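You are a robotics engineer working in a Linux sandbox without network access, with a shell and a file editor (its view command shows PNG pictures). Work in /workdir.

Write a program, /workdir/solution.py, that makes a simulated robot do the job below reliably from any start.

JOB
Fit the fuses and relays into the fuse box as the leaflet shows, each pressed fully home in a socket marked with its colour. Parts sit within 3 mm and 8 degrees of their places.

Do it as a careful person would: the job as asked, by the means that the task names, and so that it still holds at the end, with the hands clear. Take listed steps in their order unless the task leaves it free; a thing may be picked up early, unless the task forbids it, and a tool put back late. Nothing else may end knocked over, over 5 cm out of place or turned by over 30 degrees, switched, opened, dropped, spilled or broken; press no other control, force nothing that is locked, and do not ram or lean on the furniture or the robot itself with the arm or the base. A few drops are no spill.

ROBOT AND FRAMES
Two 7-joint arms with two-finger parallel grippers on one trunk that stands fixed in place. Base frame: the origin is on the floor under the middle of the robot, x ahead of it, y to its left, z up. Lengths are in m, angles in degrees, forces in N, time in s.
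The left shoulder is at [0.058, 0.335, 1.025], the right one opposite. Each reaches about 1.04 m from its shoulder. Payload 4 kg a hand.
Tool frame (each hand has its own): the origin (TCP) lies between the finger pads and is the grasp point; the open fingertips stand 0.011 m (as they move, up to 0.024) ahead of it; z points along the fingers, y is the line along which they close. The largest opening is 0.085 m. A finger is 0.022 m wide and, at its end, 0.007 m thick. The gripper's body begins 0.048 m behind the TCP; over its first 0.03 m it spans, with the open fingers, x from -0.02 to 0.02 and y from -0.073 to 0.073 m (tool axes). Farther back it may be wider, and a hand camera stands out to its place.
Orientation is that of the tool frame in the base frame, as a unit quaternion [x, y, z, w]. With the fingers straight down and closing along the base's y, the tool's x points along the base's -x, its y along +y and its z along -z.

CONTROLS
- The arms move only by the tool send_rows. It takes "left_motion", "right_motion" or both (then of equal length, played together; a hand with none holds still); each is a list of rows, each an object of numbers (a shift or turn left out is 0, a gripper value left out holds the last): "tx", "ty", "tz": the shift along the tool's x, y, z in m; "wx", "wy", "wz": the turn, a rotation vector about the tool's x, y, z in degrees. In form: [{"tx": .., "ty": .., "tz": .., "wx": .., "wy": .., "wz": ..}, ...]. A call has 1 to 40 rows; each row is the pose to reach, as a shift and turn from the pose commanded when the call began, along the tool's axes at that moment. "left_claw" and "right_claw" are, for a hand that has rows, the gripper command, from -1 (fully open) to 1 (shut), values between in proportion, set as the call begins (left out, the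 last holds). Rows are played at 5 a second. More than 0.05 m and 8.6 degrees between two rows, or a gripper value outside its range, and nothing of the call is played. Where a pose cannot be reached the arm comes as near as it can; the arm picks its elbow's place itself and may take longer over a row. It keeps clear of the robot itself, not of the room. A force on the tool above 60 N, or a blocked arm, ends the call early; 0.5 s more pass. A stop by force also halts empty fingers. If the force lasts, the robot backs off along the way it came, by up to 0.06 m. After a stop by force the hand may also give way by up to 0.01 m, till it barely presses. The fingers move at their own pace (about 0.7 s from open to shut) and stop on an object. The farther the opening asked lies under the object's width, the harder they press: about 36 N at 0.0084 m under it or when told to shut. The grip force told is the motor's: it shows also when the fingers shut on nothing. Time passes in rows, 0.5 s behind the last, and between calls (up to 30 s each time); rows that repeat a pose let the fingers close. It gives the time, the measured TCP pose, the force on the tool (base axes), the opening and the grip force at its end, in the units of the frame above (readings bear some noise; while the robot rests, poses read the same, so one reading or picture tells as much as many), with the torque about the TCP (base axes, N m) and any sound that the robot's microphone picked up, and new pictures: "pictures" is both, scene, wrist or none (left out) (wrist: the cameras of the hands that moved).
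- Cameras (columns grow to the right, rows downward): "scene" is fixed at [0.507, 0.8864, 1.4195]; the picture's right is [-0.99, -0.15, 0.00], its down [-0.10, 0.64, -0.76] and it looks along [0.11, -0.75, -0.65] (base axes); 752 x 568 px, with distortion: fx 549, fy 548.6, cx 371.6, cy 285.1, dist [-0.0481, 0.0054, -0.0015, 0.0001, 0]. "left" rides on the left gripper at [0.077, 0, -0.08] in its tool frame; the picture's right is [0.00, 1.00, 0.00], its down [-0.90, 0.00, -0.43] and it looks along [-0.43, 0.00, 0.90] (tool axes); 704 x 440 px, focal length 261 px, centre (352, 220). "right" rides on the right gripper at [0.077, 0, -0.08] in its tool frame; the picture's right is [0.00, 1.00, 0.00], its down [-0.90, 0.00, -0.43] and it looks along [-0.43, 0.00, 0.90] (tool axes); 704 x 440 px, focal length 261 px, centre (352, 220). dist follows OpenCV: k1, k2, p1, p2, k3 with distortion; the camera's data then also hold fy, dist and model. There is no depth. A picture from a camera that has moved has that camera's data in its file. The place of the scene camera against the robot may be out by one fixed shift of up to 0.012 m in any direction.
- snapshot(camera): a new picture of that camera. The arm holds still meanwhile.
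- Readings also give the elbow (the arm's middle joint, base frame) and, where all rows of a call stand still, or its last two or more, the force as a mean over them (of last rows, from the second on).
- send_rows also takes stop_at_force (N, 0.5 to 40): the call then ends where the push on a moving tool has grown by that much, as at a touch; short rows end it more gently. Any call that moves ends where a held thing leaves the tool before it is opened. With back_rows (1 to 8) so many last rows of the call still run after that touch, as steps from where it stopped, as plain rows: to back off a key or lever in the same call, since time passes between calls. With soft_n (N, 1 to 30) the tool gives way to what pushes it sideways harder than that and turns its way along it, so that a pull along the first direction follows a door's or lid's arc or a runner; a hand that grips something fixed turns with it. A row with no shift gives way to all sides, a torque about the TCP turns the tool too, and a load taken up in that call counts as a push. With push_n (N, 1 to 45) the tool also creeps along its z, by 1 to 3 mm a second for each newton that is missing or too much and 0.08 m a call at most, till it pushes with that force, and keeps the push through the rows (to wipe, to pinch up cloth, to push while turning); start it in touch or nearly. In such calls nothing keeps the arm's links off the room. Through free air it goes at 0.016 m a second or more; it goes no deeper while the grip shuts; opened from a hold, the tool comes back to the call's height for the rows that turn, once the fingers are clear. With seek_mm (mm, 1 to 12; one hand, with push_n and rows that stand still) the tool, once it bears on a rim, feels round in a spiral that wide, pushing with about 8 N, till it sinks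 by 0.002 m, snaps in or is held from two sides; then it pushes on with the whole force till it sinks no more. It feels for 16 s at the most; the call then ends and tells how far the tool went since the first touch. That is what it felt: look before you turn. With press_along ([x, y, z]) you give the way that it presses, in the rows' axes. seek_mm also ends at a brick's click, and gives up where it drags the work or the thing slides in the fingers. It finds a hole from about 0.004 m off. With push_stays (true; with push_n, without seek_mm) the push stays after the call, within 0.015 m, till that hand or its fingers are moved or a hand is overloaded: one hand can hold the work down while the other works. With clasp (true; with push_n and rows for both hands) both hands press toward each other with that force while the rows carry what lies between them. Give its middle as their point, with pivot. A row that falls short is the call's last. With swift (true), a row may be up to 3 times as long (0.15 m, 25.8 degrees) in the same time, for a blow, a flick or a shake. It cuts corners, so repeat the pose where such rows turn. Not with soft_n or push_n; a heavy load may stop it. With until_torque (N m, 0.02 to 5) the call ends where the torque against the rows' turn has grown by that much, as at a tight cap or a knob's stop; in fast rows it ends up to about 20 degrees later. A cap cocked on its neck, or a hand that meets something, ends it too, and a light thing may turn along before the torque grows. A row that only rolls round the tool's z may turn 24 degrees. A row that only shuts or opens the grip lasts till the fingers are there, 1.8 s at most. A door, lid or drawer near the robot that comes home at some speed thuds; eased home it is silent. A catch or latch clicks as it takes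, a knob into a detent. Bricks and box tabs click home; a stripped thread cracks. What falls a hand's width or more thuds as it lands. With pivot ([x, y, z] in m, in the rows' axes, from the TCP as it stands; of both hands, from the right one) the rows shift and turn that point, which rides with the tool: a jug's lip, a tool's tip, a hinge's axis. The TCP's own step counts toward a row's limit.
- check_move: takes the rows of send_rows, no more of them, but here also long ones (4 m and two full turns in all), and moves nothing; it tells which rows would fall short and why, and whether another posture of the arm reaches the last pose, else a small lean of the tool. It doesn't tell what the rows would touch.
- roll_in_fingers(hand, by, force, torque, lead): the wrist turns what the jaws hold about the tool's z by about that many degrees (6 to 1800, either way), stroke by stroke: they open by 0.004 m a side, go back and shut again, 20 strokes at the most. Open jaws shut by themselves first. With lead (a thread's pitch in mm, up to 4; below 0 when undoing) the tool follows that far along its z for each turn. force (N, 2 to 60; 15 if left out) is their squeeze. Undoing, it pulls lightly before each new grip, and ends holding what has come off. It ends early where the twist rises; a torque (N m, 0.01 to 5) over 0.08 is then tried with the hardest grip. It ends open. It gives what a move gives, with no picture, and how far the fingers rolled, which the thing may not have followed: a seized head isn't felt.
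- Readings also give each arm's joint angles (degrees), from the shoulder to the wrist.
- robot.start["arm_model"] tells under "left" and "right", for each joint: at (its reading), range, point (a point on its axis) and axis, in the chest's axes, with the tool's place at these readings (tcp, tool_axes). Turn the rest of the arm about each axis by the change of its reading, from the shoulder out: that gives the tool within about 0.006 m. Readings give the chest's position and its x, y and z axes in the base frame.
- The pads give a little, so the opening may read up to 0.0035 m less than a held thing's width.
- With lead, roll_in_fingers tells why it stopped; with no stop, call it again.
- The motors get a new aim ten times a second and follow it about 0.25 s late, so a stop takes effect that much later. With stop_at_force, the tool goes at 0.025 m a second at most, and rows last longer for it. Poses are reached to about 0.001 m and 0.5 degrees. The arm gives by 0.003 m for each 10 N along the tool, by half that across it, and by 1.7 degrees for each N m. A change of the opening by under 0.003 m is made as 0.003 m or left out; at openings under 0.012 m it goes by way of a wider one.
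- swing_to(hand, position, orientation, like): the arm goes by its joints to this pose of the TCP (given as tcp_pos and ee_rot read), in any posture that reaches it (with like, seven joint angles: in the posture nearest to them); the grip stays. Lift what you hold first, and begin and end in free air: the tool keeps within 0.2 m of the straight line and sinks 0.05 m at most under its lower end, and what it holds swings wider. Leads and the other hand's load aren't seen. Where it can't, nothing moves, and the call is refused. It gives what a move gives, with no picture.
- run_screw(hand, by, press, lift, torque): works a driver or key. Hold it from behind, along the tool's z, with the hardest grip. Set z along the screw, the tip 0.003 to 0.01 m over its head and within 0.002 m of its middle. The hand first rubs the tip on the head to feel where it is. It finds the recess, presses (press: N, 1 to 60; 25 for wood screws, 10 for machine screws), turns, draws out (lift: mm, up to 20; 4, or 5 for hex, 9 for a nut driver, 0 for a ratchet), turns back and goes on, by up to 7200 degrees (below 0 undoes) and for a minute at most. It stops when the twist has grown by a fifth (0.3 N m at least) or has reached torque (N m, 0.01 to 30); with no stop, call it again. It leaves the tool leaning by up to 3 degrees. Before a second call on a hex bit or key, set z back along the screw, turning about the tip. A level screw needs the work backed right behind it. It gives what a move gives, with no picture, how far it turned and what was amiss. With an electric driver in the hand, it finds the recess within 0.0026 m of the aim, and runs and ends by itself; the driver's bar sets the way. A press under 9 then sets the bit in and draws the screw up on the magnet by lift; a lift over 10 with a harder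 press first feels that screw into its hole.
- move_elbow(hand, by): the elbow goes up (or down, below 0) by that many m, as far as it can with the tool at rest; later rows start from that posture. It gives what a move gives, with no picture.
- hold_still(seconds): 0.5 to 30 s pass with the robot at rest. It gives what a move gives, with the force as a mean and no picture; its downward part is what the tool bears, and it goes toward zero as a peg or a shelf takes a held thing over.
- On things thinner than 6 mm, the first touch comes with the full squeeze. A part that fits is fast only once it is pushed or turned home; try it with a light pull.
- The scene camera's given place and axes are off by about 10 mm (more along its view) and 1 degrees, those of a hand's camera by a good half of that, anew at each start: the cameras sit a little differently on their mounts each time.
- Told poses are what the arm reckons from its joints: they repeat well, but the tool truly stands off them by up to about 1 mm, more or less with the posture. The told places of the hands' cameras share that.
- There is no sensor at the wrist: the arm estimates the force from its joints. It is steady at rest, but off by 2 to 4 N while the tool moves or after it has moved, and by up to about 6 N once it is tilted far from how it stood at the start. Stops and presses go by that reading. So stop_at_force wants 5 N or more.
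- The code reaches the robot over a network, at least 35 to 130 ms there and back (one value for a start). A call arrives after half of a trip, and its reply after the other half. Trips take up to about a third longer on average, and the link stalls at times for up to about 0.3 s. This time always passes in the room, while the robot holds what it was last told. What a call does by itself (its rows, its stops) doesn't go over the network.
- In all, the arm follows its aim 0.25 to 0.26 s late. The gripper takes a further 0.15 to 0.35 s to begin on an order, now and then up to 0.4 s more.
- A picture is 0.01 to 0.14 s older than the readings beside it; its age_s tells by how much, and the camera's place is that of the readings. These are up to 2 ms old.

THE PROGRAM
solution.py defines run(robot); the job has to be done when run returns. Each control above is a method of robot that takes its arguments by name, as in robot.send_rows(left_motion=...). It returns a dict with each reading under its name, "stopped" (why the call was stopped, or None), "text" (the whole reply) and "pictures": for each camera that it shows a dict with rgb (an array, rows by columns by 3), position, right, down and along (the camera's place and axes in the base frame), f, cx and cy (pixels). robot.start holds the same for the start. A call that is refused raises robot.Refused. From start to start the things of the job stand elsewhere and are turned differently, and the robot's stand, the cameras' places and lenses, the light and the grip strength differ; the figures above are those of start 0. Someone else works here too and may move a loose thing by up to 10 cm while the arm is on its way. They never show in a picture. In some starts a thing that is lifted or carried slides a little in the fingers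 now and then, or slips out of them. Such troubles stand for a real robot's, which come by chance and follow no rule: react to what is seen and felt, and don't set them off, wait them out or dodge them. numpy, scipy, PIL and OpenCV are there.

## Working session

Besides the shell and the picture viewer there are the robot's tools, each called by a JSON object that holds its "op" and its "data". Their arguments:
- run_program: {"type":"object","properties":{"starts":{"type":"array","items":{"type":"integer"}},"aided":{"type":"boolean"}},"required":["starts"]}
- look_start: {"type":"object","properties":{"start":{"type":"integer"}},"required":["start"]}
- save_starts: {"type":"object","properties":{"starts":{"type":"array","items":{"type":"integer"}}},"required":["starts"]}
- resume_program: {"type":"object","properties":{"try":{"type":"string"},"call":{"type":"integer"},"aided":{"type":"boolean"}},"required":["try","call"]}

Start 0 reads:
clock: 0.0
left_tcp_pos: [0.4782, 0.2562, 1.0682]
left_ee_rot: [0.0, 1.0, 0.001, -0.001]
left_wrist_force: [0.0, 0.0, 0.0]
left_moment: [0.0, 0.0, 0.0]
left_opening: 0.0853
left_grasp_force: 0.1
left_joint angles: [-22.2, 22.1, -47.6, 82.4, 16.3, 82.7, 154.7]
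left_elbow: [0.2001, 0.3949, 1.4161]
right_tcp_pos: [0.4376, -0.1413, 1.0939]
right_ee_rot: [0.0, 1.0, 0.0, 0.0]
right_wrist_force: [0.0, 0.0, 0.0]
right_moment: [0.0, 0.0, 0.0]
right_opening: 0.0853
right_grasp_force: 0.0
right_joint angles: [0.3, 18.7, -37.5, 79.1, 11.3, 85.9, 142.8]
right_elbow: [0.191, -0.3359, 1.4249]
chest position: [-0.0003, -0.0001, 1.0247]
chest axes: [[1.0, 0.0, 0.0], [0.0, 1.0, 0.0], [0.0, 0.0, 1.0]]
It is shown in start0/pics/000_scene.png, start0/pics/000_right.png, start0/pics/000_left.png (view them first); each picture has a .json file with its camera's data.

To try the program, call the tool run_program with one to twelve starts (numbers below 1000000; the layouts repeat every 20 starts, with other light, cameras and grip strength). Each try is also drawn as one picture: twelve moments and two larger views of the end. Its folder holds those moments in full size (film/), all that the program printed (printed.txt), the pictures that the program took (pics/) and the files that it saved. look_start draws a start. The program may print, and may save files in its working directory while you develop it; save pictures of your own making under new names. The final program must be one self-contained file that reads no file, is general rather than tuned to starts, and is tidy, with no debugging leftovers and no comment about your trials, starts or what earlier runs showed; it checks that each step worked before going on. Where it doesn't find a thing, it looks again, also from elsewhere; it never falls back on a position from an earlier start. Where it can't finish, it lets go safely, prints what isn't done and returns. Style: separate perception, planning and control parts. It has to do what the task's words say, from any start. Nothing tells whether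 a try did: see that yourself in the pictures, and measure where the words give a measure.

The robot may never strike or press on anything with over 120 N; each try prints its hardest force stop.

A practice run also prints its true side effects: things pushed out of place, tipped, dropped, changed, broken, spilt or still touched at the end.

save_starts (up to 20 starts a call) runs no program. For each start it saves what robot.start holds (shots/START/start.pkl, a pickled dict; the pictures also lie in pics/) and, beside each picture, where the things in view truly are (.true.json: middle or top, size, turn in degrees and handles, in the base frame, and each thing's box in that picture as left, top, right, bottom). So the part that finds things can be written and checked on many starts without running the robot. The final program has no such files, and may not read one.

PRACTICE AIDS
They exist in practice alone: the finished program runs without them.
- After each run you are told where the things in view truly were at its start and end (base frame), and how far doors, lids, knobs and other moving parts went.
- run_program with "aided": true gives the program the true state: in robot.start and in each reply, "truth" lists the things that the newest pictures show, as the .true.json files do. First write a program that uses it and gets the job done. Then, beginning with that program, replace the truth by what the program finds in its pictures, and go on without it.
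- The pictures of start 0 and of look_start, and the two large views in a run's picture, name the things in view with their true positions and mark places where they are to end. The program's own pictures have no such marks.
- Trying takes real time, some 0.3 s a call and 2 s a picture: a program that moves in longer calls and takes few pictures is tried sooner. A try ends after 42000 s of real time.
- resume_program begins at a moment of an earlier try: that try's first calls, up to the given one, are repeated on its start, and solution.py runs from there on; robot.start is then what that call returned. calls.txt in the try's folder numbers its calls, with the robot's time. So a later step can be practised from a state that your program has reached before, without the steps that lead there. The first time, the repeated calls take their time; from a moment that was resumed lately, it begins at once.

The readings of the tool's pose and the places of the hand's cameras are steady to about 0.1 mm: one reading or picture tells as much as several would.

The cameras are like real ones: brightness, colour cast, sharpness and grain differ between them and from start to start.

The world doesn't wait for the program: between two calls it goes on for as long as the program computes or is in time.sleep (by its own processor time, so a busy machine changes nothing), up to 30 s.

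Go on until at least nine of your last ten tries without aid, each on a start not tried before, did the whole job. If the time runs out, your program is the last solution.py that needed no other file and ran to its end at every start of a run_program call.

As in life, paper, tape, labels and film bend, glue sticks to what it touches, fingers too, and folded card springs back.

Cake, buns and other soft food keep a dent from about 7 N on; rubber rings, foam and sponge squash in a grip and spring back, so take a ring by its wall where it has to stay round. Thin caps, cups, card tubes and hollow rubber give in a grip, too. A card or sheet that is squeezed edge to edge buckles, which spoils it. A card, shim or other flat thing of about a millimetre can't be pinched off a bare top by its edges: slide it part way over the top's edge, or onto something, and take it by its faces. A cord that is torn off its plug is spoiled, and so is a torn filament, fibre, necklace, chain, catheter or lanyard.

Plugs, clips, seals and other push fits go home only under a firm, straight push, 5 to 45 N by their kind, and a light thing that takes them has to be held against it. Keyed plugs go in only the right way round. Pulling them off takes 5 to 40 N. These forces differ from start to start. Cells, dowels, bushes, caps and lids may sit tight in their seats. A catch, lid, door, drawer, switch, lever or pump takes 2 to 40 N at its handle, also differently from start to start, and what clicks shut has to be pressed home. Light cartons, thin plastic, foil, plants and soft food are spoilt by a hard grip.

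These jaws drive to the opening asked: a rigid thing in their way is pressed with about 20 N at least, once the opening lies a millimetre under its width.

```bash
cd /workdir; ls -laR . | head -50; cat start0/pics/*.json; nproc; free -g; python3 -V; pip list 2>/dev/null
```

```text
.:
total 16
drwxr-xr-x  4 agent agent 4096 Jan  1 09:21 .
drwxr-xr-x 22 root  root  4096 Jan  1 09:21 ..
drwxr-xr-x  2 agent agent 4096 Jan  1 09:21 pics
drwxr-xr-x  3 agent agent 4096 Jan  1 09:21 start0

./pics:
total 8
drwxr-xr-x 2 agent agent 4096 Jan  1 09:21 .
drwxr-xr-x 4 agent agent 4096 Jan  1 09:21 ..

./start0:
total 12
drwxr-xr-x 3 agent agent 4096 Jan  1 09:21 .
drwxr-xr-x 4 agent agent 4096 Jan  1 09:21 ..
drwxr-xr-x 2 agent agent 4096 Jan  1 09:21 pics

./start0/pics:
total 1520
drwxr-xr-x 2 agent agent   4096 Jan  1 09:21 .
drwxr-xr-x 3 agent agent   4096 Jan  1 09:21 ..
-rw-r--r-- 1 agent agent    192 Jan  1  1970 000_left.json
-rw-r--r-- 1 agent agent 433692 Jan  1  1970 000_left.png
-rw-r--r-- 1 agent agent    194 Jan  1  1970 000_right.json
-rw-r--r-- 1 agent agent 480684 Jan  1  1970 000_right.png
-rw-r--r-- 1 agent agent    276 Jan  1  1970 000_scene.json
-rw-r--r-- 1 agent agent 617753 Jan  1  1970 000_scene.png
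{"position": [0.4023, 0.2554, 1.1474], "right": [0.0005, 1.0, 0.0039], "down": [0.904, -0.0021, 0.4274], "along": [0.4274, 0.0034, -0.904], "f": 261.1, "cx": 352.0, "cy": 220.0, "age_s": 0.04}{"position": [0.3599, -0.1413, 1.1739], "right": [-0.0001, 1.0, 0.002], "down": [0.903, -0.0009, 0.4296], "along": [0.4296, 0.0019, -0.903], "f": 261.1, "cx": 352.0, "cy": 220.0, "age_s": 0.043}{"position": [0.507, 0.8864, 1.4195], "right": [-0.9893, -0.1461, 0.0], "down": [-0.0951, 0.6437, -0.7593], "along": [0.111, -0.7512, -0.6507], "f": 549.0, "cx": 371.6, "cy": 285.1, "fy": 548.6, "dist": [-0.0481, 0.0054, -0.0015, 0.0001, 0], "model": "radial", "age_s": 0.088}2
               total        used        free      shared  buff/cache   available
Mem:               3           0           3           0           0           3
Swap:              0           0           0
Python 3.13.15
```

View /workdir/start0/pics/000_scene.png

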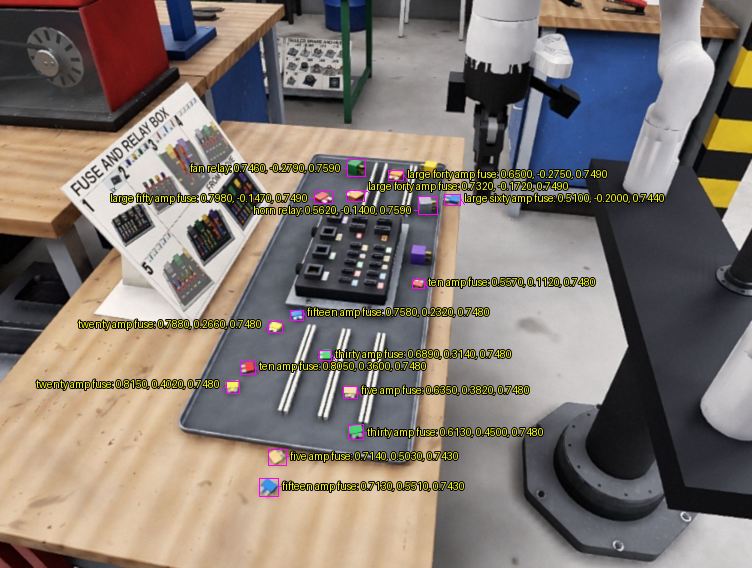

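View /workdir/start0/pics/000_right.png

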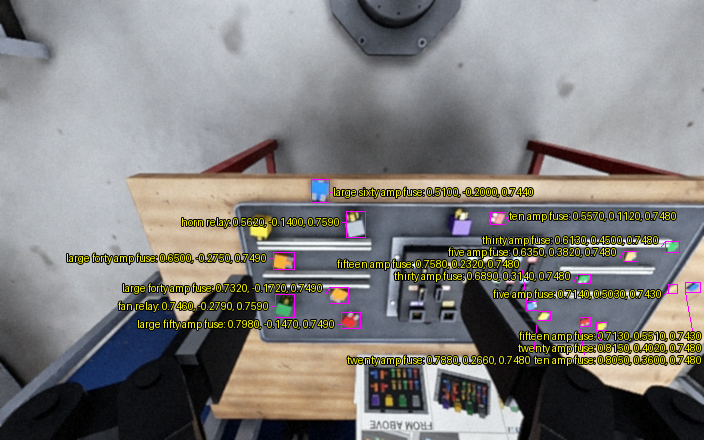

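View /workdir/start0/pics/000_left.png

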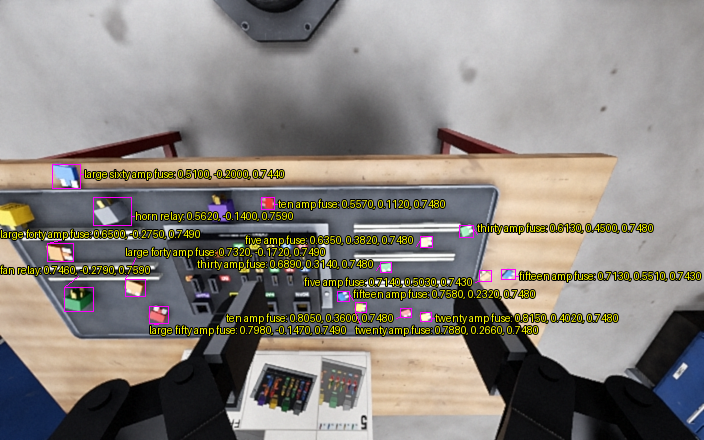

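{"op": "save_starts", "data": {"starts": [0,1,2,3,4,5,6,7,8,9,10,11,12,13,14,15,16,17,18,19]}}

```text
shots/0: start.pkl, pics/000_scene.true.json, pics/000_right.true.json, pics/000_left.true.json
shots/1: start.pkl, pics/000_scene.true.json, pics/000_right.true.json, pics/000_left.true.json
shots/2: start.pkl, pics/000_scene.true.json, pics/000_right.true.json, pics/000_left.true.json
shots/3: start.pkl, pics/000_scene.true.json, pics/000_right.true.json, pics/000_left.true.json
shots/4: start.pkl, pics/000_scene.true.json, pics/000_right.true.json, pics/000_left.true.json
shots/5: start.pkl, pics/000_scene.true.json, pics/000_right.true.json, pics/000_left.true.json
shots/6: start.pkl, pics/000_scene.true.json, pics/000_right.true.json, pics/000_left.true.json
shots/7: start.pkl, pics/000_scene.true.json, pics/000_right.true.json, pics/000_left.true.json
shots/8: start.pkl, pics/000_scene.true.json, pics/000_right.true.json, pics/000_left.true.json
shots/9: start.pkl, pics/000_scene.true.json, pics/000_right.true.json, pics/000_left.true.json
shots/10: start.pkl, pics/000_scene.true.json, pics/000_right.true.json, pics/000_left.true.json
shots/11: start.pkl, pics/000_scene.true.json, pics/000_right.true.json, pics/000_left.true.json
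shots/12: start.pkl, pics/000_scene.true.json, pics/000_right.true.json, pics/000_left.true.json
shots/13: start.pkl, pics/000_scene.true.json, pics/000_right.true.json, pics/000_left.true.json
shots/14: start.pkl, pics/000_scene.true.json, pics/000_right.true.json, pics/000_left.true.json
shots/15: start.pkl, pics/000_scene.true.json, pics/000_right.true.json, pics/000_left.true.json
shots/16: start.pkl, pics/000_scene.true.json, pics/000_right.true.json, pics/000_left.true.json
shots/17: start.pkl, pics/000_scene.true.json, pics/000_right.true.json, pics/000_left.true.json
shots/18: start.pkl, pics/000_scene.true.json, pics/000_right.true.json, pics/000_left.true.json
shots/19: start.pkl, pics/000_scene.true.json, pics/000_right.true.json, pics/000_left.true.json
```

```bash
cd /workdir; ls -R shots/0; cat shots/0/pics/000_scene.true.json; echo; python3 -c "
import pickle
s=pickle.load(open('shots/0/start.pkl','rb'))
for k,v in s.items():
    if k=='pictures':
        for c,p in v.items(): print(c,{a:(b if a!='rgb' else b.shape) for a,b in p.items()})
    else: print(k,':',v)
"; python3 -c "import numpy,scipy,cv2,PIL;print(numpy.__version__,scipy.__version__,cv2.__version__,PIL.__version__)"; python3 -c "import matplotlib" ; python3 -c "import torch"; python3 -c "import sklearn"; which gcc g++ cc
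```

```text
shots/0:
pics
start.pkl

shots/0/pics:
000_left.json
000_left.png
000_left.true.json
000_right.json
000_right.png
000_right.true.json
000_scene.json
000_scene.png
000_scene.true.json
{"time_s": 0.0, "things": [{"name": "ten amp fuse", "centre": [0.557, 0.112, 0.748], "size": [0.005, 0.019, 0.019], "yaw": -102.0, "tilt": 90, "foot_top_z": [0.745, 0.75], "box": [412, 279, 424, 288]}, {"name": "fifteen amp fuse", "centre": [0.713, 0.551, 0.743], "size": [0.005, 0.019, 0.019], "yaw": 63.0, "tilt": 90, "foot_top_z": [0.74, 0.745], "box": [259, 478, 278, 496]}, {"name": "five amp fuse", "centre": [0.714, 0.503, 0.743], "size": [0.005, 0.019, 0.019], "yaw": -132.0, "tilt": 90, "foot_top_z": [0.74, 0.745], "box": [268, 449, 286, 465]}, {"name": "twenty amp fuse", "centre": [0.815, 0.402, 0.748], "size": [0.005, 0.019, 0.019], "yaw": 110.0, "tilt": 90, "foot_top_z": [0.745, 0.75], "box": [226, 381, 239, 393]}, {"name": "thirty amp fuse", "centre": [0.689, 0.314, 0.748], "size": [0.005, 0.019, 0.019], "yaw": 10.0, "tilt": 90, "foot_top_z": [0.745, 0.75], "box": [319, 350, 331, 360]}, {"name": "fifteen amp fuse", "centre": [0.758, 0.232, 0.748], "size": [0.005, 0.019, 0.019], "yaw": 116.0, "tilt": 90, "foot_top_z": [0.745, 0.75], "box": [290, 310, 303, 320]}, {"name": "ten amp fuse", "centre": [0.805, 0.36, 0.748], "size": [0.005, 0.019, 0.019], "yaw": 27.0, "tilt": 90, "foot_top_z": [0.745, 0.75], "box": [240, 361, 255, 374]}, {"name": "thirty amp fuse", "centre": [0.613, 0.45, 0.748], "size": [0.005, 0.019, 0.019], "yaw": 115.0, "tilt": 90, "foot_top_z": [0.745, 0.75], "box": [348, 424, 363, 439]}, {"name": "five amp fuse", "centre": [0.635, 0.382, 0.748], "size": [0.005, 0.019, 0.019], "yaw": 97.0, "tilt": 90, "foot_top_z": [0.745, 0.75], "box": [343, 386, 357, 398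]}, {"name": "twenty amp fuse", "centre": [0.788, 0.266, 0.748], "size": [0.005, 0.019, 0.019], "yaw": 76.0, "tilt": 90, "foot_top_z": [0.745, 0.75], "box": [268, 321, 282, 332]}, {"name": "large forty amp fuse", "centre": [0.732, -0.172, 0.749], "size": [0.009, 0.028, 0.034], "yaw": -31.0, "tilt": 90, "foot_top_z": [0.745, 0.754], "box": [346, 190, 364, 201]}, {"name": "large sixty amp fuse", "centre": [0.51, -0.2, 0.744], "size": [0.009, 0.028, 0.034], "yaw": -11.0, "tilt": 90, "foot_top_z": [0.74, 0.749], "box": [444, 194, 460, 205]}, {"name": "large fifty amp fuse", "centre": [0.798, -0.147, 0.749], "size": [0.009, 0.028, 0.034], "yaw": 149.0, "tilt": 90, "foot_top_z": [0.745, 0.754], "box": [314, 191, 332, 203]}, {"name": "large forty amp fuse", "centre": [0.65, -0.275, 0.749], "size": [0.009, 0.028, 0.034], "yaw": 77.0, "tilt": 90, "foot_top_z": [0.745, 0.754], "box": [388, 170, 403, 180]}, {"name": "horn relay", "centre": [0.562, -0.14, 0.759], "size": [0.028, 0.028, 0.038], "yaw": -167.0, "tilt": 90, "foot_top_z": [0.745, 0.773], "box": [418, 196, 437, 214]}, {"name": "fan relay", "centre": [0.746, -0.279, 0.759], "size": [0.028, 0.028, 0.038], "yaw": 166.0, "tilt": 90, "foot_top_z": [0.745, 0.773], "box": [347, 159, 365, 176]}]}
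stopped : None
text : clock: 0.0
left_tcp_pos: [0.4782, 0.2562, 1.0682]
left_ee_rot: [0.0, 1.0, 0.001, -0.001]
left_wrist_force: [0.0, 0.0, 0.0]
left_moment: [0.0, 0.0, 0.0]
left_opening: 0.0853
left_grasp_force: 0.1
left_joint angles: [-22.2, 22.1, -47.6, 82.4, 16.3, 82.7, 154.7]
left_elbow: [0.2001, 0.3949, 1.4161]
right_tcp_pos: [0.4376, -0.1413, 1.0939]
right_ee_rot: [0.0, 1.0, 0.0, 0.0]
right_wrist_force: [0.0, 0.0, 0.0]
right_moment: [0.0, 0.0, 0.0]
right_opening: 0.0853
right_grasp_force: 0.0
right_joint angles: [0.3, 18.7, -37.5, 79.1, 11.3, 85.9, 142.8]
right_elbow: [0.191, -0.3359, 1.4249]
chest position: [-0.0003, -0.0001, 1.0247]
chest axes: [[1.0, 0.0, 0.0], [0.0, 1.0, 0.0], [0.0, 0.0, 1.0]]
clock : 0.0
left_tcp_pos : [0.4782, 0.2562, 1.0682]
left_ee_rot : [0.0, 1.0, 0.001, -0.001]
left_wrist_force : [0.0, 0.0, 0.0]
left_moment : [0.0, 0.0, 0.0]
left_opening : 0.0853
left_grasp_force : 0.1
left_joint angles : [-22.2, 22.1, -47.6, 82.4, 16.3, 82.7, 154.7]
left_elbow : [0.2001, 0.3949, 1.4161]
right_tcp_pos : [0.4376, -0.1413, 1.0939]
right_ee_rot : [0.0, 1.0, 0.0, 0.0]
right_wrist_force : [0.0, 0.0, 0.0]
right_moment : [0.0, 0.0, 0.0]
right_opening : 0.0853
right_grasp_force : 0.0
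right_joint angles : [0.3, 18.7, -37.5, 79.1, 11.3, 85.9, 142.8]
right_elbow : [0.191, -0.3359, 1.4249]
chest position : [-0.0003, -0.0001, 1.0247]
chest axes : [[1.0, 0.0, 0.0], [0.0, 1.0, 0.0], [0.0, 0.0, 1.0]]
scene {'position': array([0.507 , 0.8864, 1.4195]), 'right': array([-0.9893, -0.1461,  0.    ]), 'down': array([-0.0951,  0.6437, -0.7593]), 'along': array([ 0.111 , -0.7512, -0.6507]), 'f': 549.0, 'cx': 371.6, 'cy': 285.1, 'fy': 548.6, 'dist': array([-0.0481,  0.0054, -0.0015,  0.0001,  0.    ]), 'model': 'radial', 'age_s': 0.088, 'rgb': (568, 752, 3)}
right {'position': array([ 0.3599, -0.1413,  1.1739]), 'right': array([-1.e-04,  1.e+00,  2.e-03]), 'down': array([ 9.030e-01, -9.000e-04,  4.296e-01]), 'along': array([ 0.4296,  0.0019, -0.903 ]), 'f': 261.1, 'cx': 352.0, 'cy': 220.0, 'age_s': 0.043, 'rgb': (440, 704, 3)}
left {'position': array([0.4023, 0.2554, 1.1474]), 'right': array([5.0e-04, 1.0e+00, 3.9e-03]), 'down': array([ 0.904 , -0.0021,  0.4274]), 'along': array([ 0.4274,  0.0034, -0.904 ]), 'f': 261.1, 'cx': 352.0, 'cy': 220.0, 'age_s': 0.04, 'rgb': (440, 704, 3)}
arm_model : {'left': {'at': [-22.19, 22.1, -47.55, 82.38, 16.28, 82.73, 154.69], 'range': [[-175.0, 175.0], [-126.0, 126.0], [-175.0, 175.0], [2.0, 145.0], [-175.0, 175.0], [-117.0, 117.0], [-175.0, 175.0]], 'point': [[0.06, 0.33, -0.1284], [0.058, 0.335, 0.0], [0.1288, 0.3708, 0.1949], [0.1997, 0.395, 0.3916], [0.3841, 0.3009, 0.3665], [0.479, 0.2558, 0.3529], [0.4786, 0.2559, 0.1854]], 'axis': [[0.0, 0.0, -1.0], [-0.3776, 0.926, 0.0], [0.3483, 0.1421, 0.9265], [0.3782, 0.8831, -0.2776], [0.8963, -0.4244, -0.1288], [0.428, 0.9038, 0.0004], [-0.0019, 0.0013, -1.0]], 'slides': [False, False, False, False, False, False, False], 'tcp': [0.4783, 0.2561, 0.0434], 'tool_axes': [[-1.0, 0.0005, 0.0019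], [0.0005, 1.0, 0.0013], [-0.0019, 0.0013, -1.0]]}, 'right': {'at': [0.34, 18.72, -37.5, 79.13, 11.33, 85.87, 142.84], 'range': [[-175.0, 175.0], [-126.0, 126.0], [-175.0, 175.0], [2.0, 145.0], [-175.0, 175.0], [-117.0, 117.0], [-175.0, 175.0]], 'point': [[0.06, -0.33, -0.1284], [0.06, -0.3354, 0.0], [0.1276, -0.3414, 0.1992], [0.1914, -0.3359, 0.3997], [0.3534, -0.2053, 0.3861], [0.4375, -0.1413, 0.3785], [0.4375, -0.1412, 0.211]], 'axis': [[0.0, 0.0, 1.0], [-0.0059, 1.0, 0.0], [-0.321, -0.0019, -0.9471], [-0.5812, 0.79, 0.1954], [-0.7949, -0.6025, 0.0716], [-0.6041, 0.7969, -0.0006], [-0.0007, 0.0002, 1.0]], 'slides': [False, False, False, False, False, False, False], 'tcp': [0.4376, -0.1413, 0.069], 'tool_axes': [[-1.0, -0.0001, -0.0007], [-0.0001, 1.0, -0.0002], [0.0007, -0.0002, -1.0]]}}
2.3.5 1.16.1 4.12.0 12.3.0Traceback (most recent call last):
  File "<string>", line 1, in <module>
    import matplotlib
ModuleNotFoundError: No module named 'matplotlib'
Traceback (most recent call last):
  File "<string>", line 1, in <module>
    import torch
ModuleNotFoundError: No module named 'torch'
Traceback (most recent call last):
  File "<string>", line 1, in <module>
    import sklearn
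ModuleNotFoundError: No module named 'sklearn'
which: no gcc in (/usr/local/sbin:/usr/local/bin:/usr/sbin:/usr/bin:/sbin:/bin)
which: no g++ in (/usr/local/sbin:/usr/local/bin:/usr/sbin:/usr/bin:/sbin:/bin)
which: no cc in (/usr/local/sbin:/usr/local/bin:/usr/sbin:/usr/bin:/sbin:/bin)
```

```bash
cd /workdir; python3 -c "
import cv2,numpy as np
im=cv2.imread('shots/0/pics/000_scene.png')
cv2.imwrite('/tmp/a.png',cv2.resize(im[70:520,40:500],None,fx=3,fy=3,interpolation=cv2.INTER_CUBIC))
ims=[cv2.imread(f'shots/{i}/pics/000_scene.png') for i in range(1,7)]
cv2.imwrite('/tmp/b.png',np.vstack([np.hstack(ims[:3]),np.hstack(ims[3:])]))
"
python3 -c "
import json
for i in range(20):
    T={}
    for c in ['scene','left','right']:
        for t in json.load(open(f'/workdir/shots/{i}/pics/000_{c}.true.json'))['things']:
            T[(t['name'],tuple(t['centre']))]=t
    print(i,len(T))
    if i<4:
      for t in T.values(): print('   ',t['name'],t['centre'],t['size'],t['yaw'],t.get('tilt'),[k for k in t if k not in ('name','centre','size','yaw','tilt','foot_top_z','box')])
"
```

```text
0 16
    ten amp fuse [0.557, 0.112, 0.748] [0.005, 0.019, 0.019] -102.0 90 []
    fifteen amp fuse [0.713, 0.551, 0.743] [0.005, 0.019, 0.019] 63.0 90 []
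    five amp fuse [0.714, 0.503, 0.743] [0.005, 0.019, 0.019] -132.0 90 []
    twenty amp fuse [0.815, 0.402, 0.748] [0.005, 0.019, 0.019] 110.0 90 []
    thirty amp fuse [0.689, 0.314, 0.748] [0.005, 0.019, 0.019] 10.0 90 []
    fifteen amp fuse [0.758, 0.232, 0.748] [0.005, 0.019, 0.019] 116.0 90 []
    ten amp fuse [0.805, 0.36, 0.748] [0.005, 0.019, 0.019] 27.0 90 []
    thirty amp fuse [0.613, 0.45, 0.748] [0.005, 0.019, 0.019] 115.0 90 []
    five amp fuse [0.635, 0.382, 0.748] [0.005, 0.019, 0.019] 97.0 90 []
    twenty amp fuse [0.788, 0.266, 0.748] [0.005, 0.019, 0.019] 76.0 90 []
    large forty amp fuse [0.732, -0.172, 0.749] [0.009, 0.028, 0.034] -31.0 90 []
    large sixty amp fuse [0.51, -0.2, 0.744] [0.009, 0.028, 0.034] -11.0 90 []
    large fifty amp fuse [0.798, -0.147, 0.749] [0.009, 0.028, 0.034] 149.0 90 []
    large forty amp fuse [0.65, -0.275, 0.749] [0.009, 0.028, 0.034] 77.0 90 []
    horn relay [0.562, -0.14, 0.759] [0.028, 0.028, 0.038] -167.0 90 []
    fan relay [0.746, -0.279, 0.759] [0.028, 0.028, 0.038] 166.0 90 []
1 16
    ten amp fuse [0.643, 0.338, 0.748] [0.005, 0.019, 0.019] -1.0 90 []
    fifteen amp fuse [0.703, 0.265, 0.748] [0.005, 0.019, 0.019] -45.0 90 []
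    five amp fuse [0.778, 0.343, 0.748] [0.005, 0.019, 0.019] 11.0 90 []
    twenty amp fuse [0.702, 0.215, 0.748] [0.005, 0.019, 0.019] -170.0 90 []
    thirty amp fuse [0.571, 0.126, 0.748] [0.005, 0.019, 0.019] -65.0 90 []
    fifteen amp fuse [0.685, 0.31, 0.748] [0.005, 0.019, 0.019] -177.0 90 []
    ten amp fuse [0.584, 0.337, 0.748] [0.005, 0.019, 0.019] 13.0 90 []
    thirty amp fuse [0.57, 0.085, 0.748] [0.005, 0.019, 0.019] 142.0 90 []
    five amp fuse [0.691, 0.146, 0.748] [0.005, 0.019, 0.019] 71.0 90 []
    twenty amp fuse [0.625, 0.191, 0.748] [0.005, 0.019, 0.019] 106.0 90 []
    large forty amp fuse [0.526, -0.067, 0.755] [0.009, 0.028, 0.034] 0.0 133 []
    large sixty amp fuse [0.638, -0.42, 0.749] [0.009, 0.028, 0.034] 145.0 90 []
    large fifty amp fuse [0.793, -0.2, 0.749] [0.009, 0.028, 0.034] 34.0 90 []
    large forty amp fuse [0.653, -0.36, 0.749] [0.009, 0.028, 0.034] -37.0 90 []
    horn relay [0.556, -0.244, 0.759] [0.028, 0.028, 0.038] -3.0 90 []
    fan relay [0.722, -0.327, 0.759] [0.028, 0.028, 0.038] -111.0 90 []
2 16
    ten amp fuse [0.64, 0.371, 0.748] [0.005, 0.019, 0.019] 165.0 90 []
    fifteen amp fuse [0.518, 0.103, 0.743] [0.005, 0.019, 0.019] -165.0 90 []
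    five amp fuse [0.694, 0.261, 0.748] [0.005, 0.019, 0.019] -135.0 90 []
    twenty amp fuse [0.513, 0.061, 0.743] [0.005, 0.019, 0.019] -170.0 90 []
    thirty amp fuse [0.642, 0.283, 0.748] [0.005, 0.019, 0.019] -144.0 90 []
    fifteen amp fuse [0.797, 0.364, 0.748] [0.005, 0.019, 0.019] -114.0 90 []
    ten amp fuse [0.683, 0.303, 0.748] [0.005, 0.019, 0.019] 169.0 90 []
    thirty amp fuse [0.809, 0.091, 0.748] [0.005, 0.019, 0.019] 103.0 90 []
    five amp fuse [0.73, 0.419, 0.748] [0.005, 0.019, 0.019] 27.0 90 []
    twenty amp fuse [0.656, 0.196, 0.748] [0.005, 0.019, 0.019] 171.0 90 []
    large forty amp fuse [0.776, -0.251, 0.749] [0.009, 0.028, 0.034] 21.0 90 []
    large sixty amp fuse [0.806, -0.053, 0.749] [0.009, 0.028, 0.034] -5.0 90 []
    large fifty amp fuse [0.558, -0.303, 0.749] [0.009, 0.028, 0.034] 107.0 90 []
    large forty amp fuse [0.728, -0.148, 0.749] [0.009, 0.028, 0.034] -86.0 90 []
    horn relay [0.632, -0.374, 0.759] [0.028, 0.028, 0.038] 42.0 90 []
    fan relay [0.742, -0.298, 0.759] [0.028, 0.028, 0.038] 153.0 90 []
3 16
    ten amp fuse [0.756, 0.269, 0.748] [0.005, 0.019, 0.019] -131.0 90 []
    fifteen amp fuse [0.766, 0.236, 0.748] [0.005, 0.019, 0.019] 18.0 90 []
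    five amp fuse [0.821, -0.018, 0.748] [0.005, 0.019, 0.019] 160.0 90 []
    twenty amp fuse [0.769, 0.347, 0.748] [0.005, 0.019, 0.019] -50.0 90 []
    thirty amp fuse [0.659, 0.374, 0.748] [0.005, 0.019, 0.019] -168.0 90 []
    fifteen amp fuse [0.554, 0.287, 0.748] [0.005, 0.019, 0.019] -7.0 90 []
    ten amp fuse [0.802, 0.363, 0.748] [0.005, 0.019, 0.019] 45.0 90 []
    thirty amp fuse [0.789, 0.406, 0.743] [0.005, 0.019, 0.019] 66.0 90 []
    five amp fuse [0.801, 0.315, 0.748] [0.005, 0.019, 0.019] -65.0 90 []
    twenty amp fuse [0.515, 0.172, 0.743] [0.005, 0.019, 0.019] 127.0 90 []
    large forty amp fuse [0.583, -0.413, 0.749] [0.009, 0.028, 0.034] 77.0 90 []
    large sixty amp fuse [0.558, -0.308, 0.749] [0.009, 0.028, 0.034] -167.0 90 []
    large fifty amp fuse [0.776, -0.31, 0.749] [0.009, 0.028, 0.034] 177.0 90 []
    large forty amp fuse [0.584, -0.348, 0.749] [0.009, 0.028, 0.034] -87.0 90 []
    horn relay [0.511, -0.429, 0.755] [0.028, 0.028, 0.038] -156.0 93 []
    fan relay [0.651, -0.371, 0.759] [0.028, 0.028, 0.038] 5.0 90 []
4 16
5 16
6 16
7 16
8 16
9 16
10 16
11 16
12 16
13 16
14 16
15 16
16 16
17 16
18 16
19 16
```

View /tmp/a.png

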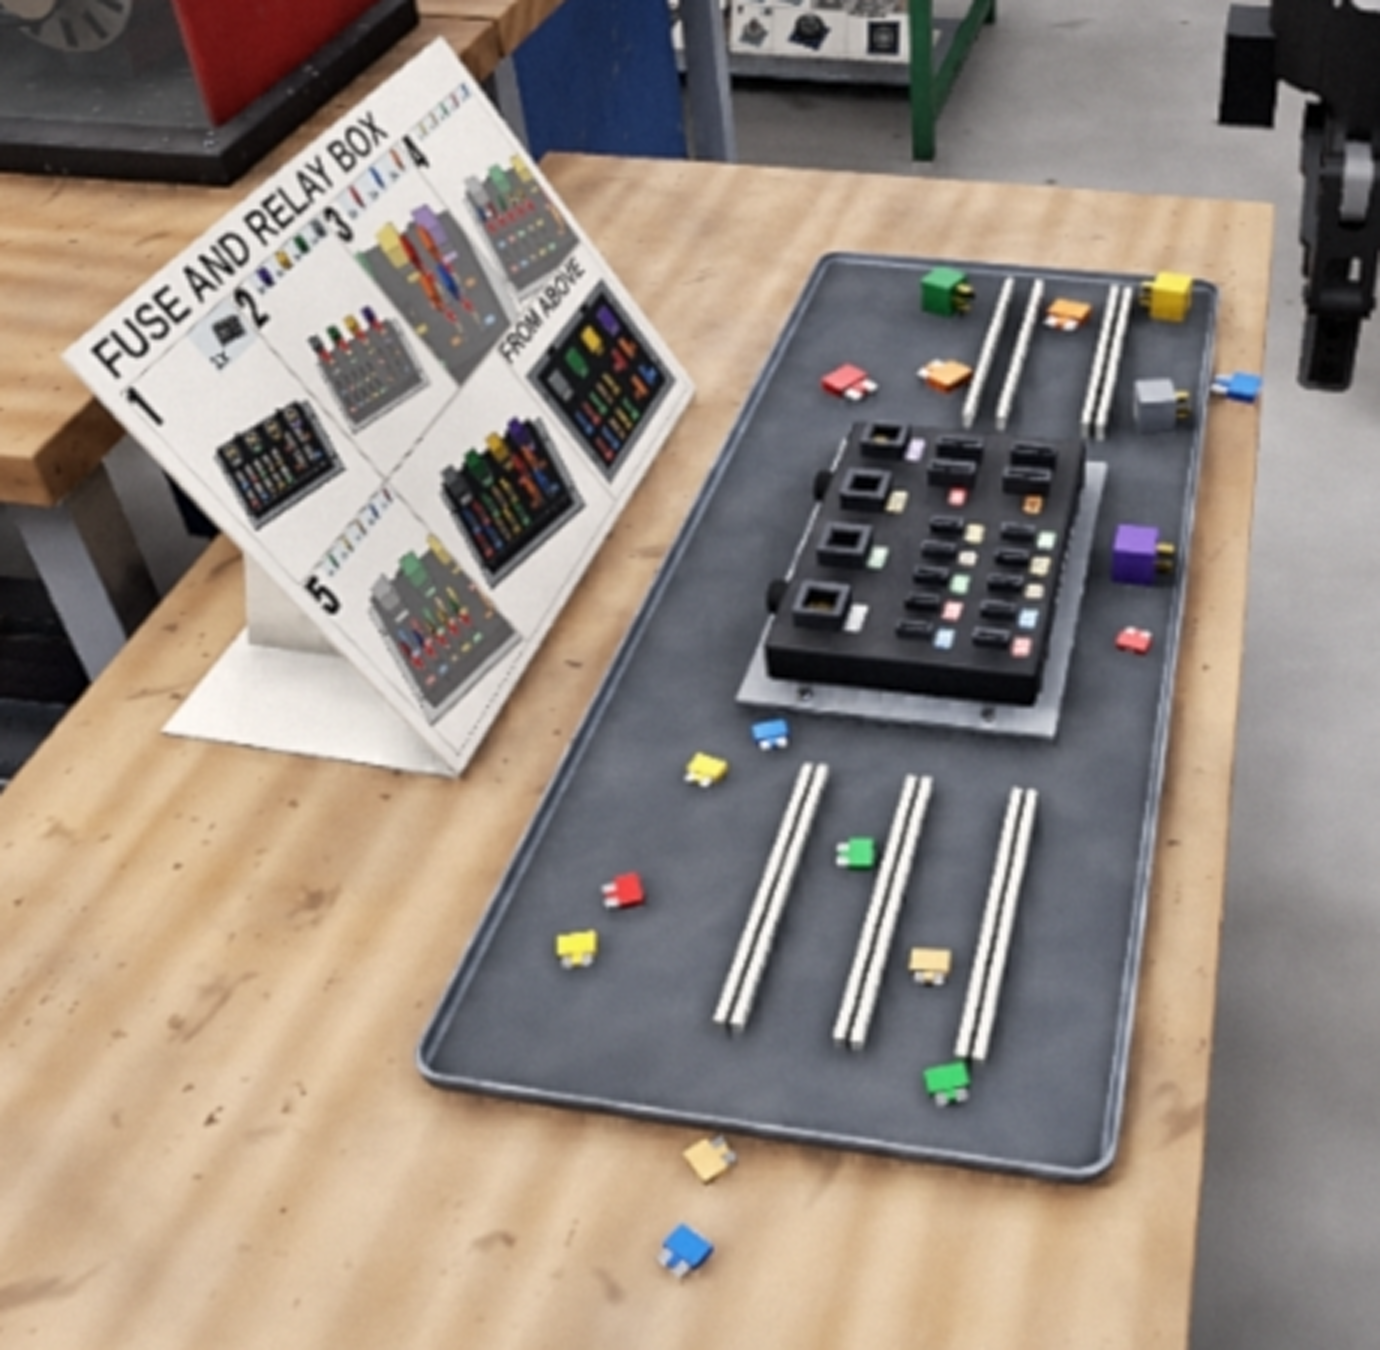

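View /tmp/b.png

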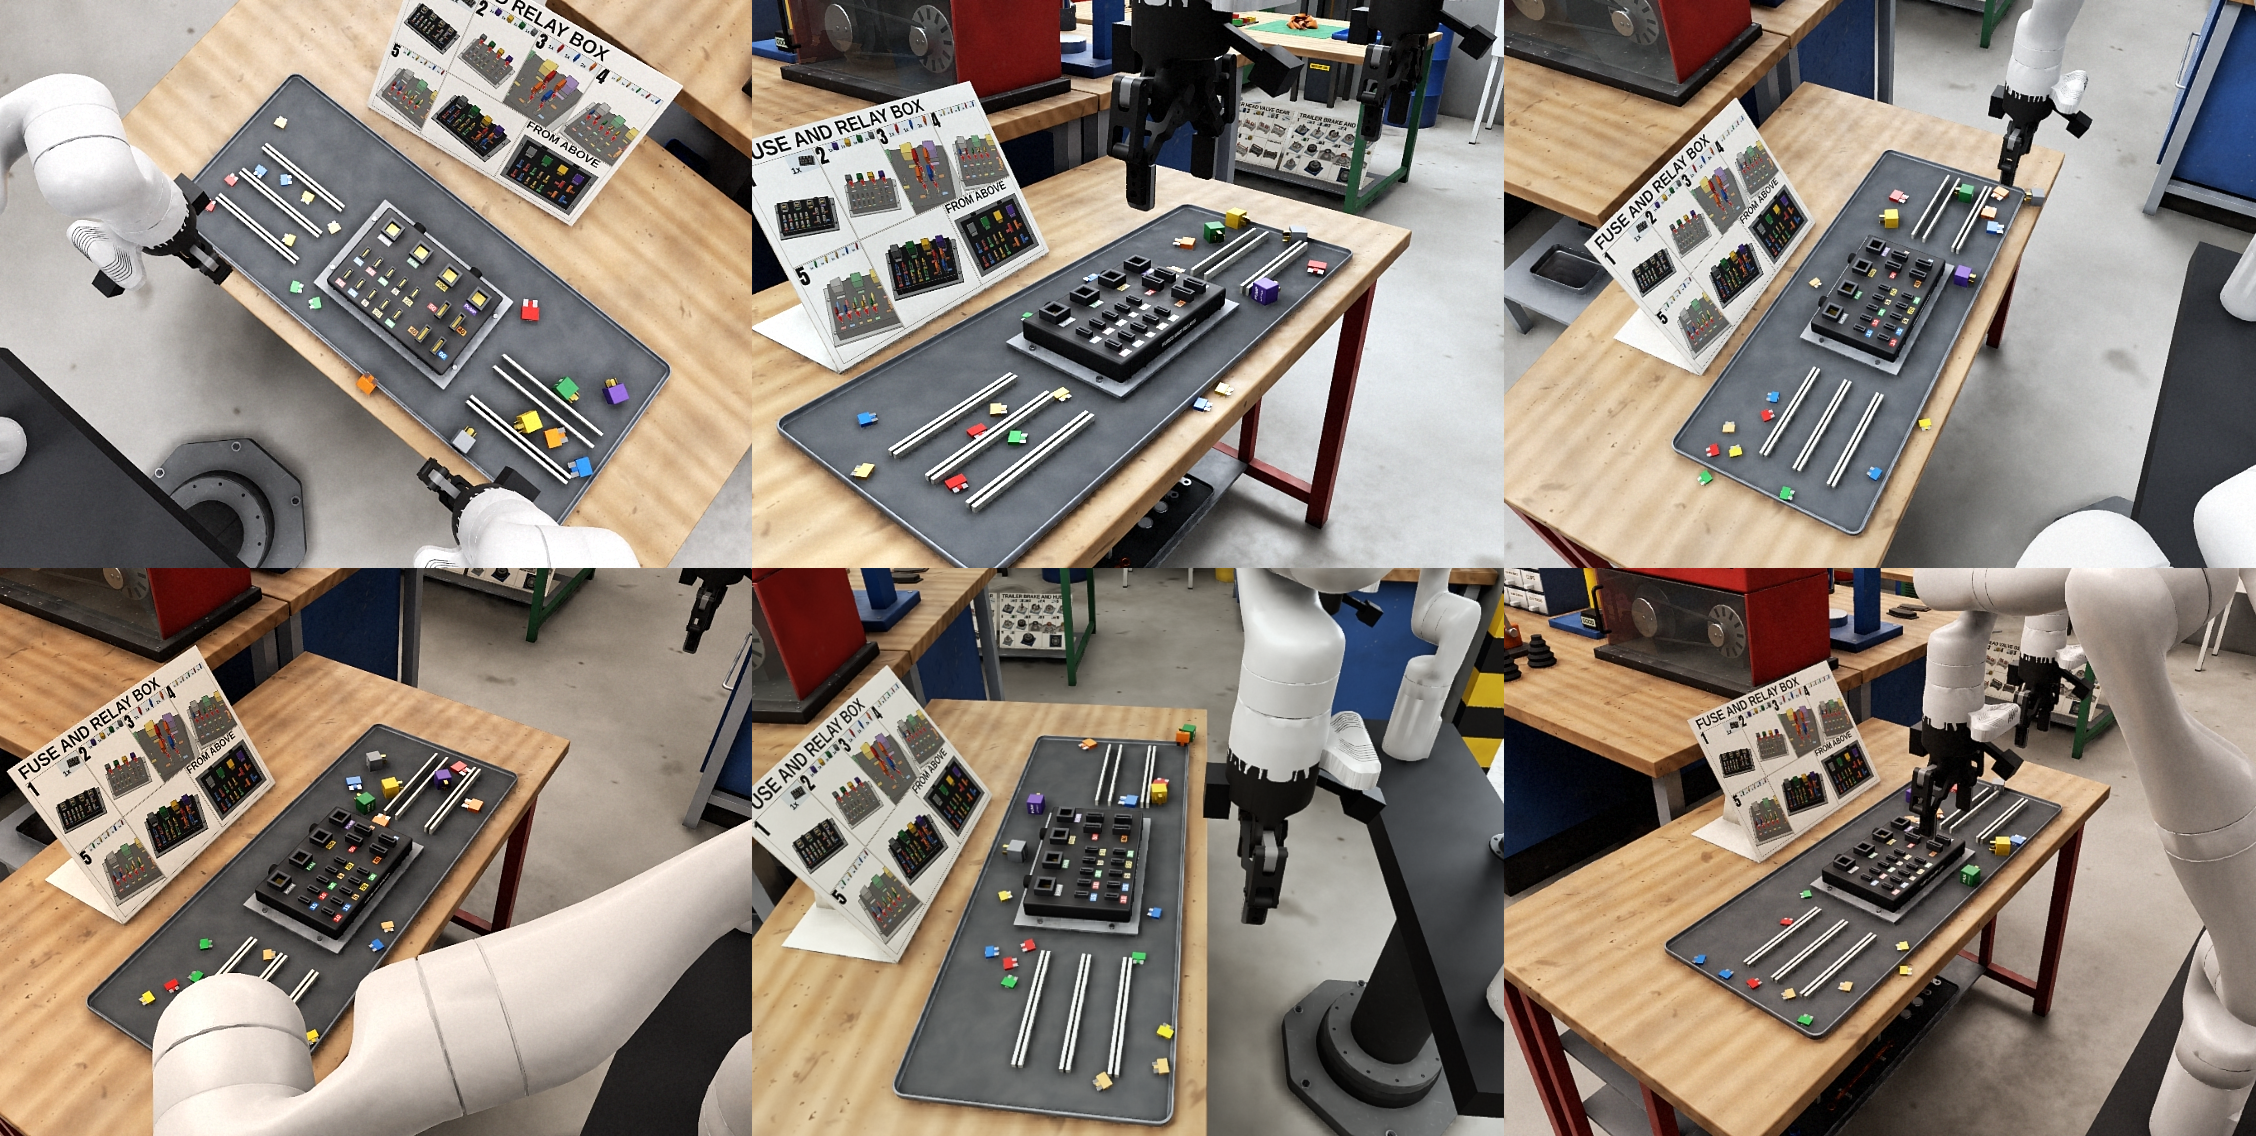

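```bash
mkdir -p /workdir/dev && cd /workdir && cat > dev/base.py <<'EOF'
import numpy as np, pickle
from scipy.spatial.transform import Rotation as Rot
CAM_P=np.array([0.077,0,-0.08])
CAM_R=np.array([[0,1,0],[-0.903,0,-0.4296],[-0.4296,0,0.903]]).T
def unit(v):
    v=np.asarray(v,float); return v/np.linalg.norm(v)
def frame(z,y):
    z=unit(z); y=np.asarray(y,float); y=unit(y-z*(y@z)); return np.column_stack([np.cross(y,z),y,z])
class Arm:
    def __init__(s,robot,hand):
        s.robot=robot; s.hand=hand; s.take(robot.start); s.p=s.mp.copy(); s.R=s.mR.copy()
    def take(s,r):
        s.last=r; s.mp=np.array(r[s.hand+'_tcp_pos']); s.mR=Rot.from_quat(r[s.hand+'_ee_rot']).as_matrix()
    def rows(s,p,R,step=0.04,turn=8.0,nmin=1):
        d=s.R.T@(np.asarray(p)-s.p); w=Rot.from_matrix(s.R.T@R).as_rotvec(degrees=True)
        n=int(max(nmin,np.ceil(np.linalg.norm(d)/step),np.ceil(np.linalg.norm(w)/turn)))
        return [dict(zip(('tx','ty','tz','wx','wy','wz'),map(float,np.r_[d,w]*(i+1)/n))) for i in range(n)]
    def go(s,p,R=None,claw=None,step=0.04,turn=8.0,hold=0,**kw):
        R=s.R if R is None else R
        rows=s.rows(p,R,step,turn); rows+= [rows[-1]]*hold
        if claw is not None: kw[s.hand+'_claw']=claw
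        r=s.robot.send_rows(**{s.hand+'_motion':rows},**kw); s.take(r)
        s.p=np.array(p,float); s.R=R
        if r['stopped'] or np.linalg.norm(s.mp-s.p)>0.004:
            print('STOP',r['stopped'],s.mp,s.p); s.p=s.mp.copy(); s.R=s.mR.copy()
        return r
    def look(s,target,along,right,dist):
        z=unit(along); x=np.asarray(right,float); x=unit(x-z*(x@z)); C=np.column_stack([x,np.cross(z,x),z])
        R=C@CAM_R.T; U,_,V=np.linalg.svd(R); R=U@V
        p=np.asarray(target)-z*dist-R@CAM_P
        s.go(p,R,hold=1)
        return s.robot.snapshot(camera=s.hand)
EOF
cat dev/base.py > solution.py; cat >> solution.py <<'EOF'
def run(robot):
    L=Arm(robot,'left'); R=Arm(robot,'right')
    log=[]
    R.go(R.p+[0,-0.15,0])
    for t,a,d in [([0.68,0.02,0.78],[0,0,-1],0.30),([0.68,0.02,0.78],[0,0,-1],0.18),([0.68,0.07,0.78],[0,0,-1],0.15),([0.68,-0.04,0.78],[0,0,-1],0.15),
                  ([0.68,0.02,0.78],[0.7,0,-0.7],0.18),
                  ([0.95,0.10,0.87],[0.8,0,-0.6],0.30),([0.95,0.18,0.87],[0.8,0,-0.6],0.19),([0.95,0.04,0.87],[0.8,0,-0.6],0.19),
                  ([0.68,0.30,0.75],[0,0,-1],0.18),([0.68,0.30,0.75],[0.7,0,-0.7],0.16)]:
        r=L.look(t,a,[0,1,0],d); log.append(r); print(L.last['text'])
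    L.go([0.5,0.4,1.05])
    for t,a,d in [([0.68,-0.2,0.75],[0,0,-1],0.25),([0.60,-0.15,0.75],[0,0,-1],0.17),([0.74,-0.22,0.75],[0,0,-1],0.17),([0.68,-0.2,0.75],[0.7,0,-0.7],0.19),([0.60,0.0,0.76],[0,0,-1],0.17)]:
        r=R.look(t,a,[0,1,0],d); log.append(r)
    print(r['text'], r.keys())
    pickle.dump([dict(x) for x in log],open('log.pkl','wb'))
EOF
```

```text
(no output)
```

{"op": "run_program", "data": {"starts": [0], "aided": true}}

```text
start 0: the program ran to its end; ended at 36 s after 32 calls; force stops 0; side effects: none; picture: runs/002_start0/film.png
truly, at the start (base frame, m): ten amp fuse middle [0.557, 0.112, 0.748], turned -102.0 degrees; fifteen amp fuse middle [0.713, 0.551, 0.743], turned 63.0 degrees; five amp fuse middle [0.714, 0.503, 0.743], turned -132.0 degrees; twenty amp fuse middle [0.815, 0.402, 0.748], turned 110.0 degrees; thirty amp fuse middle [0.689, 0.314, 0.748], turned 10.0 degrees; fifteen amp fuse middle [0.758, 0.232, 0.748], turned 116.0 degrees; ten amp fuse middle [0.805, 0.36, 0.748], turned 27.0 degrees; thirty amp fuse middle [0.613, 0.45, 0.748], turned 115.0 degrees; five amp fuse middle [0.635, 0.382, 0.748], turned 97.0 degrees; twenty amp fuse middle [0.788, 0.266, 0.748], turned 76.0 degrees; large forty amp fuse middle [0.732, -0.172, 0.749], turned -31.0 degrees; large sixty amp fuse middle [0.51, -0.2, 0.744], turned -11.0 degrees; large fifty amp fuse middle [0.798, -0.147, 0.749], turned 149.0 degrees; large forty amp fuse middle [0.65, -0.275, 0.749], turned 77.0 degrees; horn relay middle [0.562, -0.14, 0.759], turned -167.0 degrees; fan relay middle [0.746, -0.279, 0.759], turned 166.0 degrees
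truly, at the end (base frame, m): ten amp fuse middle [0.557, 0.112, 0.748], turned -102.0 degrees; fifteen amp fuse middle [0.713, 0.551, 0.743], turned 63.0 degrees; five amp fuse middle [0.714, 0.503, 0.743], turned -132.0 degrees; twenty amp fuse middle [0.815, 0.402, 0.748], turned 110.0 degrees; thirty amp fuse middle [0.689, 0.314, 0.748], turned 10.0 degrees; fifteen amp fuse middle [0.758, 0.232, 0.748], turned 116.0 degrees; ten amp fuse middle [0.805, 0.36, 0.748], turned 27.0 degrees; thirty amp fuse middle [0.613, 0.45, 0.748], turned 115.0 degrees; five amp fuse middle [0.635, 0.382, 0.748], turned 97.0 degrees; twenty amp fuse middle [0.788, 0.266, 0.748], turned 76.0 degrees; large forty amp fuse middle [0.732, -0.172, 0.749], turned -31.0 degrees; large sixty amp fuse middle [0.51, -0.2, 0.744], turned -11.0 degrees; large fifty amp fuse middle [0.798, -0.147, 0.749], turned 149.0 degrees; large forty amp fuse middle [0.65, -0.275, 0.749], turned 77.0 degrees; horn relay middle [0.562, -0.14, 0.759], turned -167.0 degrees; fan relay middle [0.746, -0.279, 0.759], turned 166.0 degrees
ght_tcp_pos: [0.4374, -0.2916, 1.0936]
right_ee_rot: [0.0, 1.0, 0.0, 0.0]
right_wrist_force: [-0.3, -0.9, -1.2]
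right_moment: [0.24, -0.08, -0.07]
right_opening: 0.0853
right_grasp_force: 0.1
right_joint angles: [-21.0, 11.6, -33.3, 86.7, 6.4, 83.6, 167.6]
right_elbow: [0.1331, -0.365, 1.4381]
left joints allow a turn about the tool's z of: [10.0, -340.0]
chest position: [-0.0003, -0.0001, 1.0247]
chest axes: [[1.0, 0.0, 0.0], [0.0, 1.0, 0.0], [0.0, 0.0, 1.0]]
STOP None [0.8756 0.1764 0.9397] [0.71516361 0.3        0.82467897]
clock: 18.7
left_tcp_pos: [0.8756, 0.1764, 0.9397]
left_ee_rot: [0.0, 0.979, -0.002, 0.205]
left_wrist_force: [0.0, 1.3, -0.3]
left_moment: [-0.15, -0.03, 0.1]
left_opening: 0.0853
left_grasp_force: 0.0
left_joint angles: [12.1, 73.8, -17.8, 2.0, 22.5, 81.1, 167.4]
left_elbow: [0.4559, 0.251, 1.1441]
left hand out of reach, approached as far as the arm can: row 1 (row 1: joint 4 at its end (1 is at the shoulder); short by 0.01 m and 3.0 degrees)
right_tcp_pos: [0.4374, -0.2915, 1.0936]
right_ee_rot: [0.0, 1.0, 0.0, 0.0]
right_wrist_force: [-0.3, -0.9, -1.2]
right_moment: [0.25, -0.1, -0.06]
right_opening: 0.0853
right_grasp_force: 0.1
right_joint angles: [-21.0, 11.6, -33.3, 86.7, 6.4, 83.6, 167.6]
right_elbow: [0.1341, -0.3649, 1.438]
left joints allow a turn about the tool's z of: [0.0, -340.0]
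chest position: [-0.0003, -0.0001, 1.0247]
chest axes: [[1.0, 0.0, 0.0], [0.0, 1.0, 0.0], [0.0, 0.0, 1.0]]
clock: 22.1
left_tcp_pos: [0.6657, 0.2999, 0.8138]
left_ee_rot: [0.001, 0.985, -0.003, 0.17]
left_wrist_force: [1.6, 0.3, -1.4]
left_moment: [-0.1, 0.41, 0.1]
left_opening: 0.0853
left_grasp_force: 0.0
left_joint angles: [-7.0, 44.4, -16.3, 93.1, 27.6, 26.4, 154.3]
left_elbow: [0.35, 0.3709, 1.3269]
right_tcp_pos: [0.4374, -0.2913, 1.0936]
right_ee_rot: [0.0, 1.0, 0.0, 0.0]
right_wrist_force: [0.7, -1.2, -0.9]
right_moment: [0.23, 0.14, -0.15]
right_opening: 0.0853
right_grasp_force: 0.0
right_joint angles: [-21.0, 11.6, -33.3, 86.7, 6.4, 83.6, 167.5]
right_elbow: [0.1341, -0.3649, 1.438]
left joints allow a turn about the tool's z of: [50.0, -360.0]
chest position: [-0.0003, -0.0001, 1.0247]
chest axes: [[1.0, 0.0, 0.0], [0.0, 1.0, 0.0], [0.0, 0.0, 1.0]]
STOP None [ 0.6484 -0.222   0.9419] [ 0.71516361 -0.2         0.89467897]
STOP None [ 0.6362 -0.1509  0.8149] [ 0.77516361 -0.22        0.81467897]
STOP None [ 0.6374 -0.038   0.8272] [0.63516361 0.         0.82467897]
taken dict_keys(['stopped', 'text', 'taken', 'truth', 'pictures'])
```

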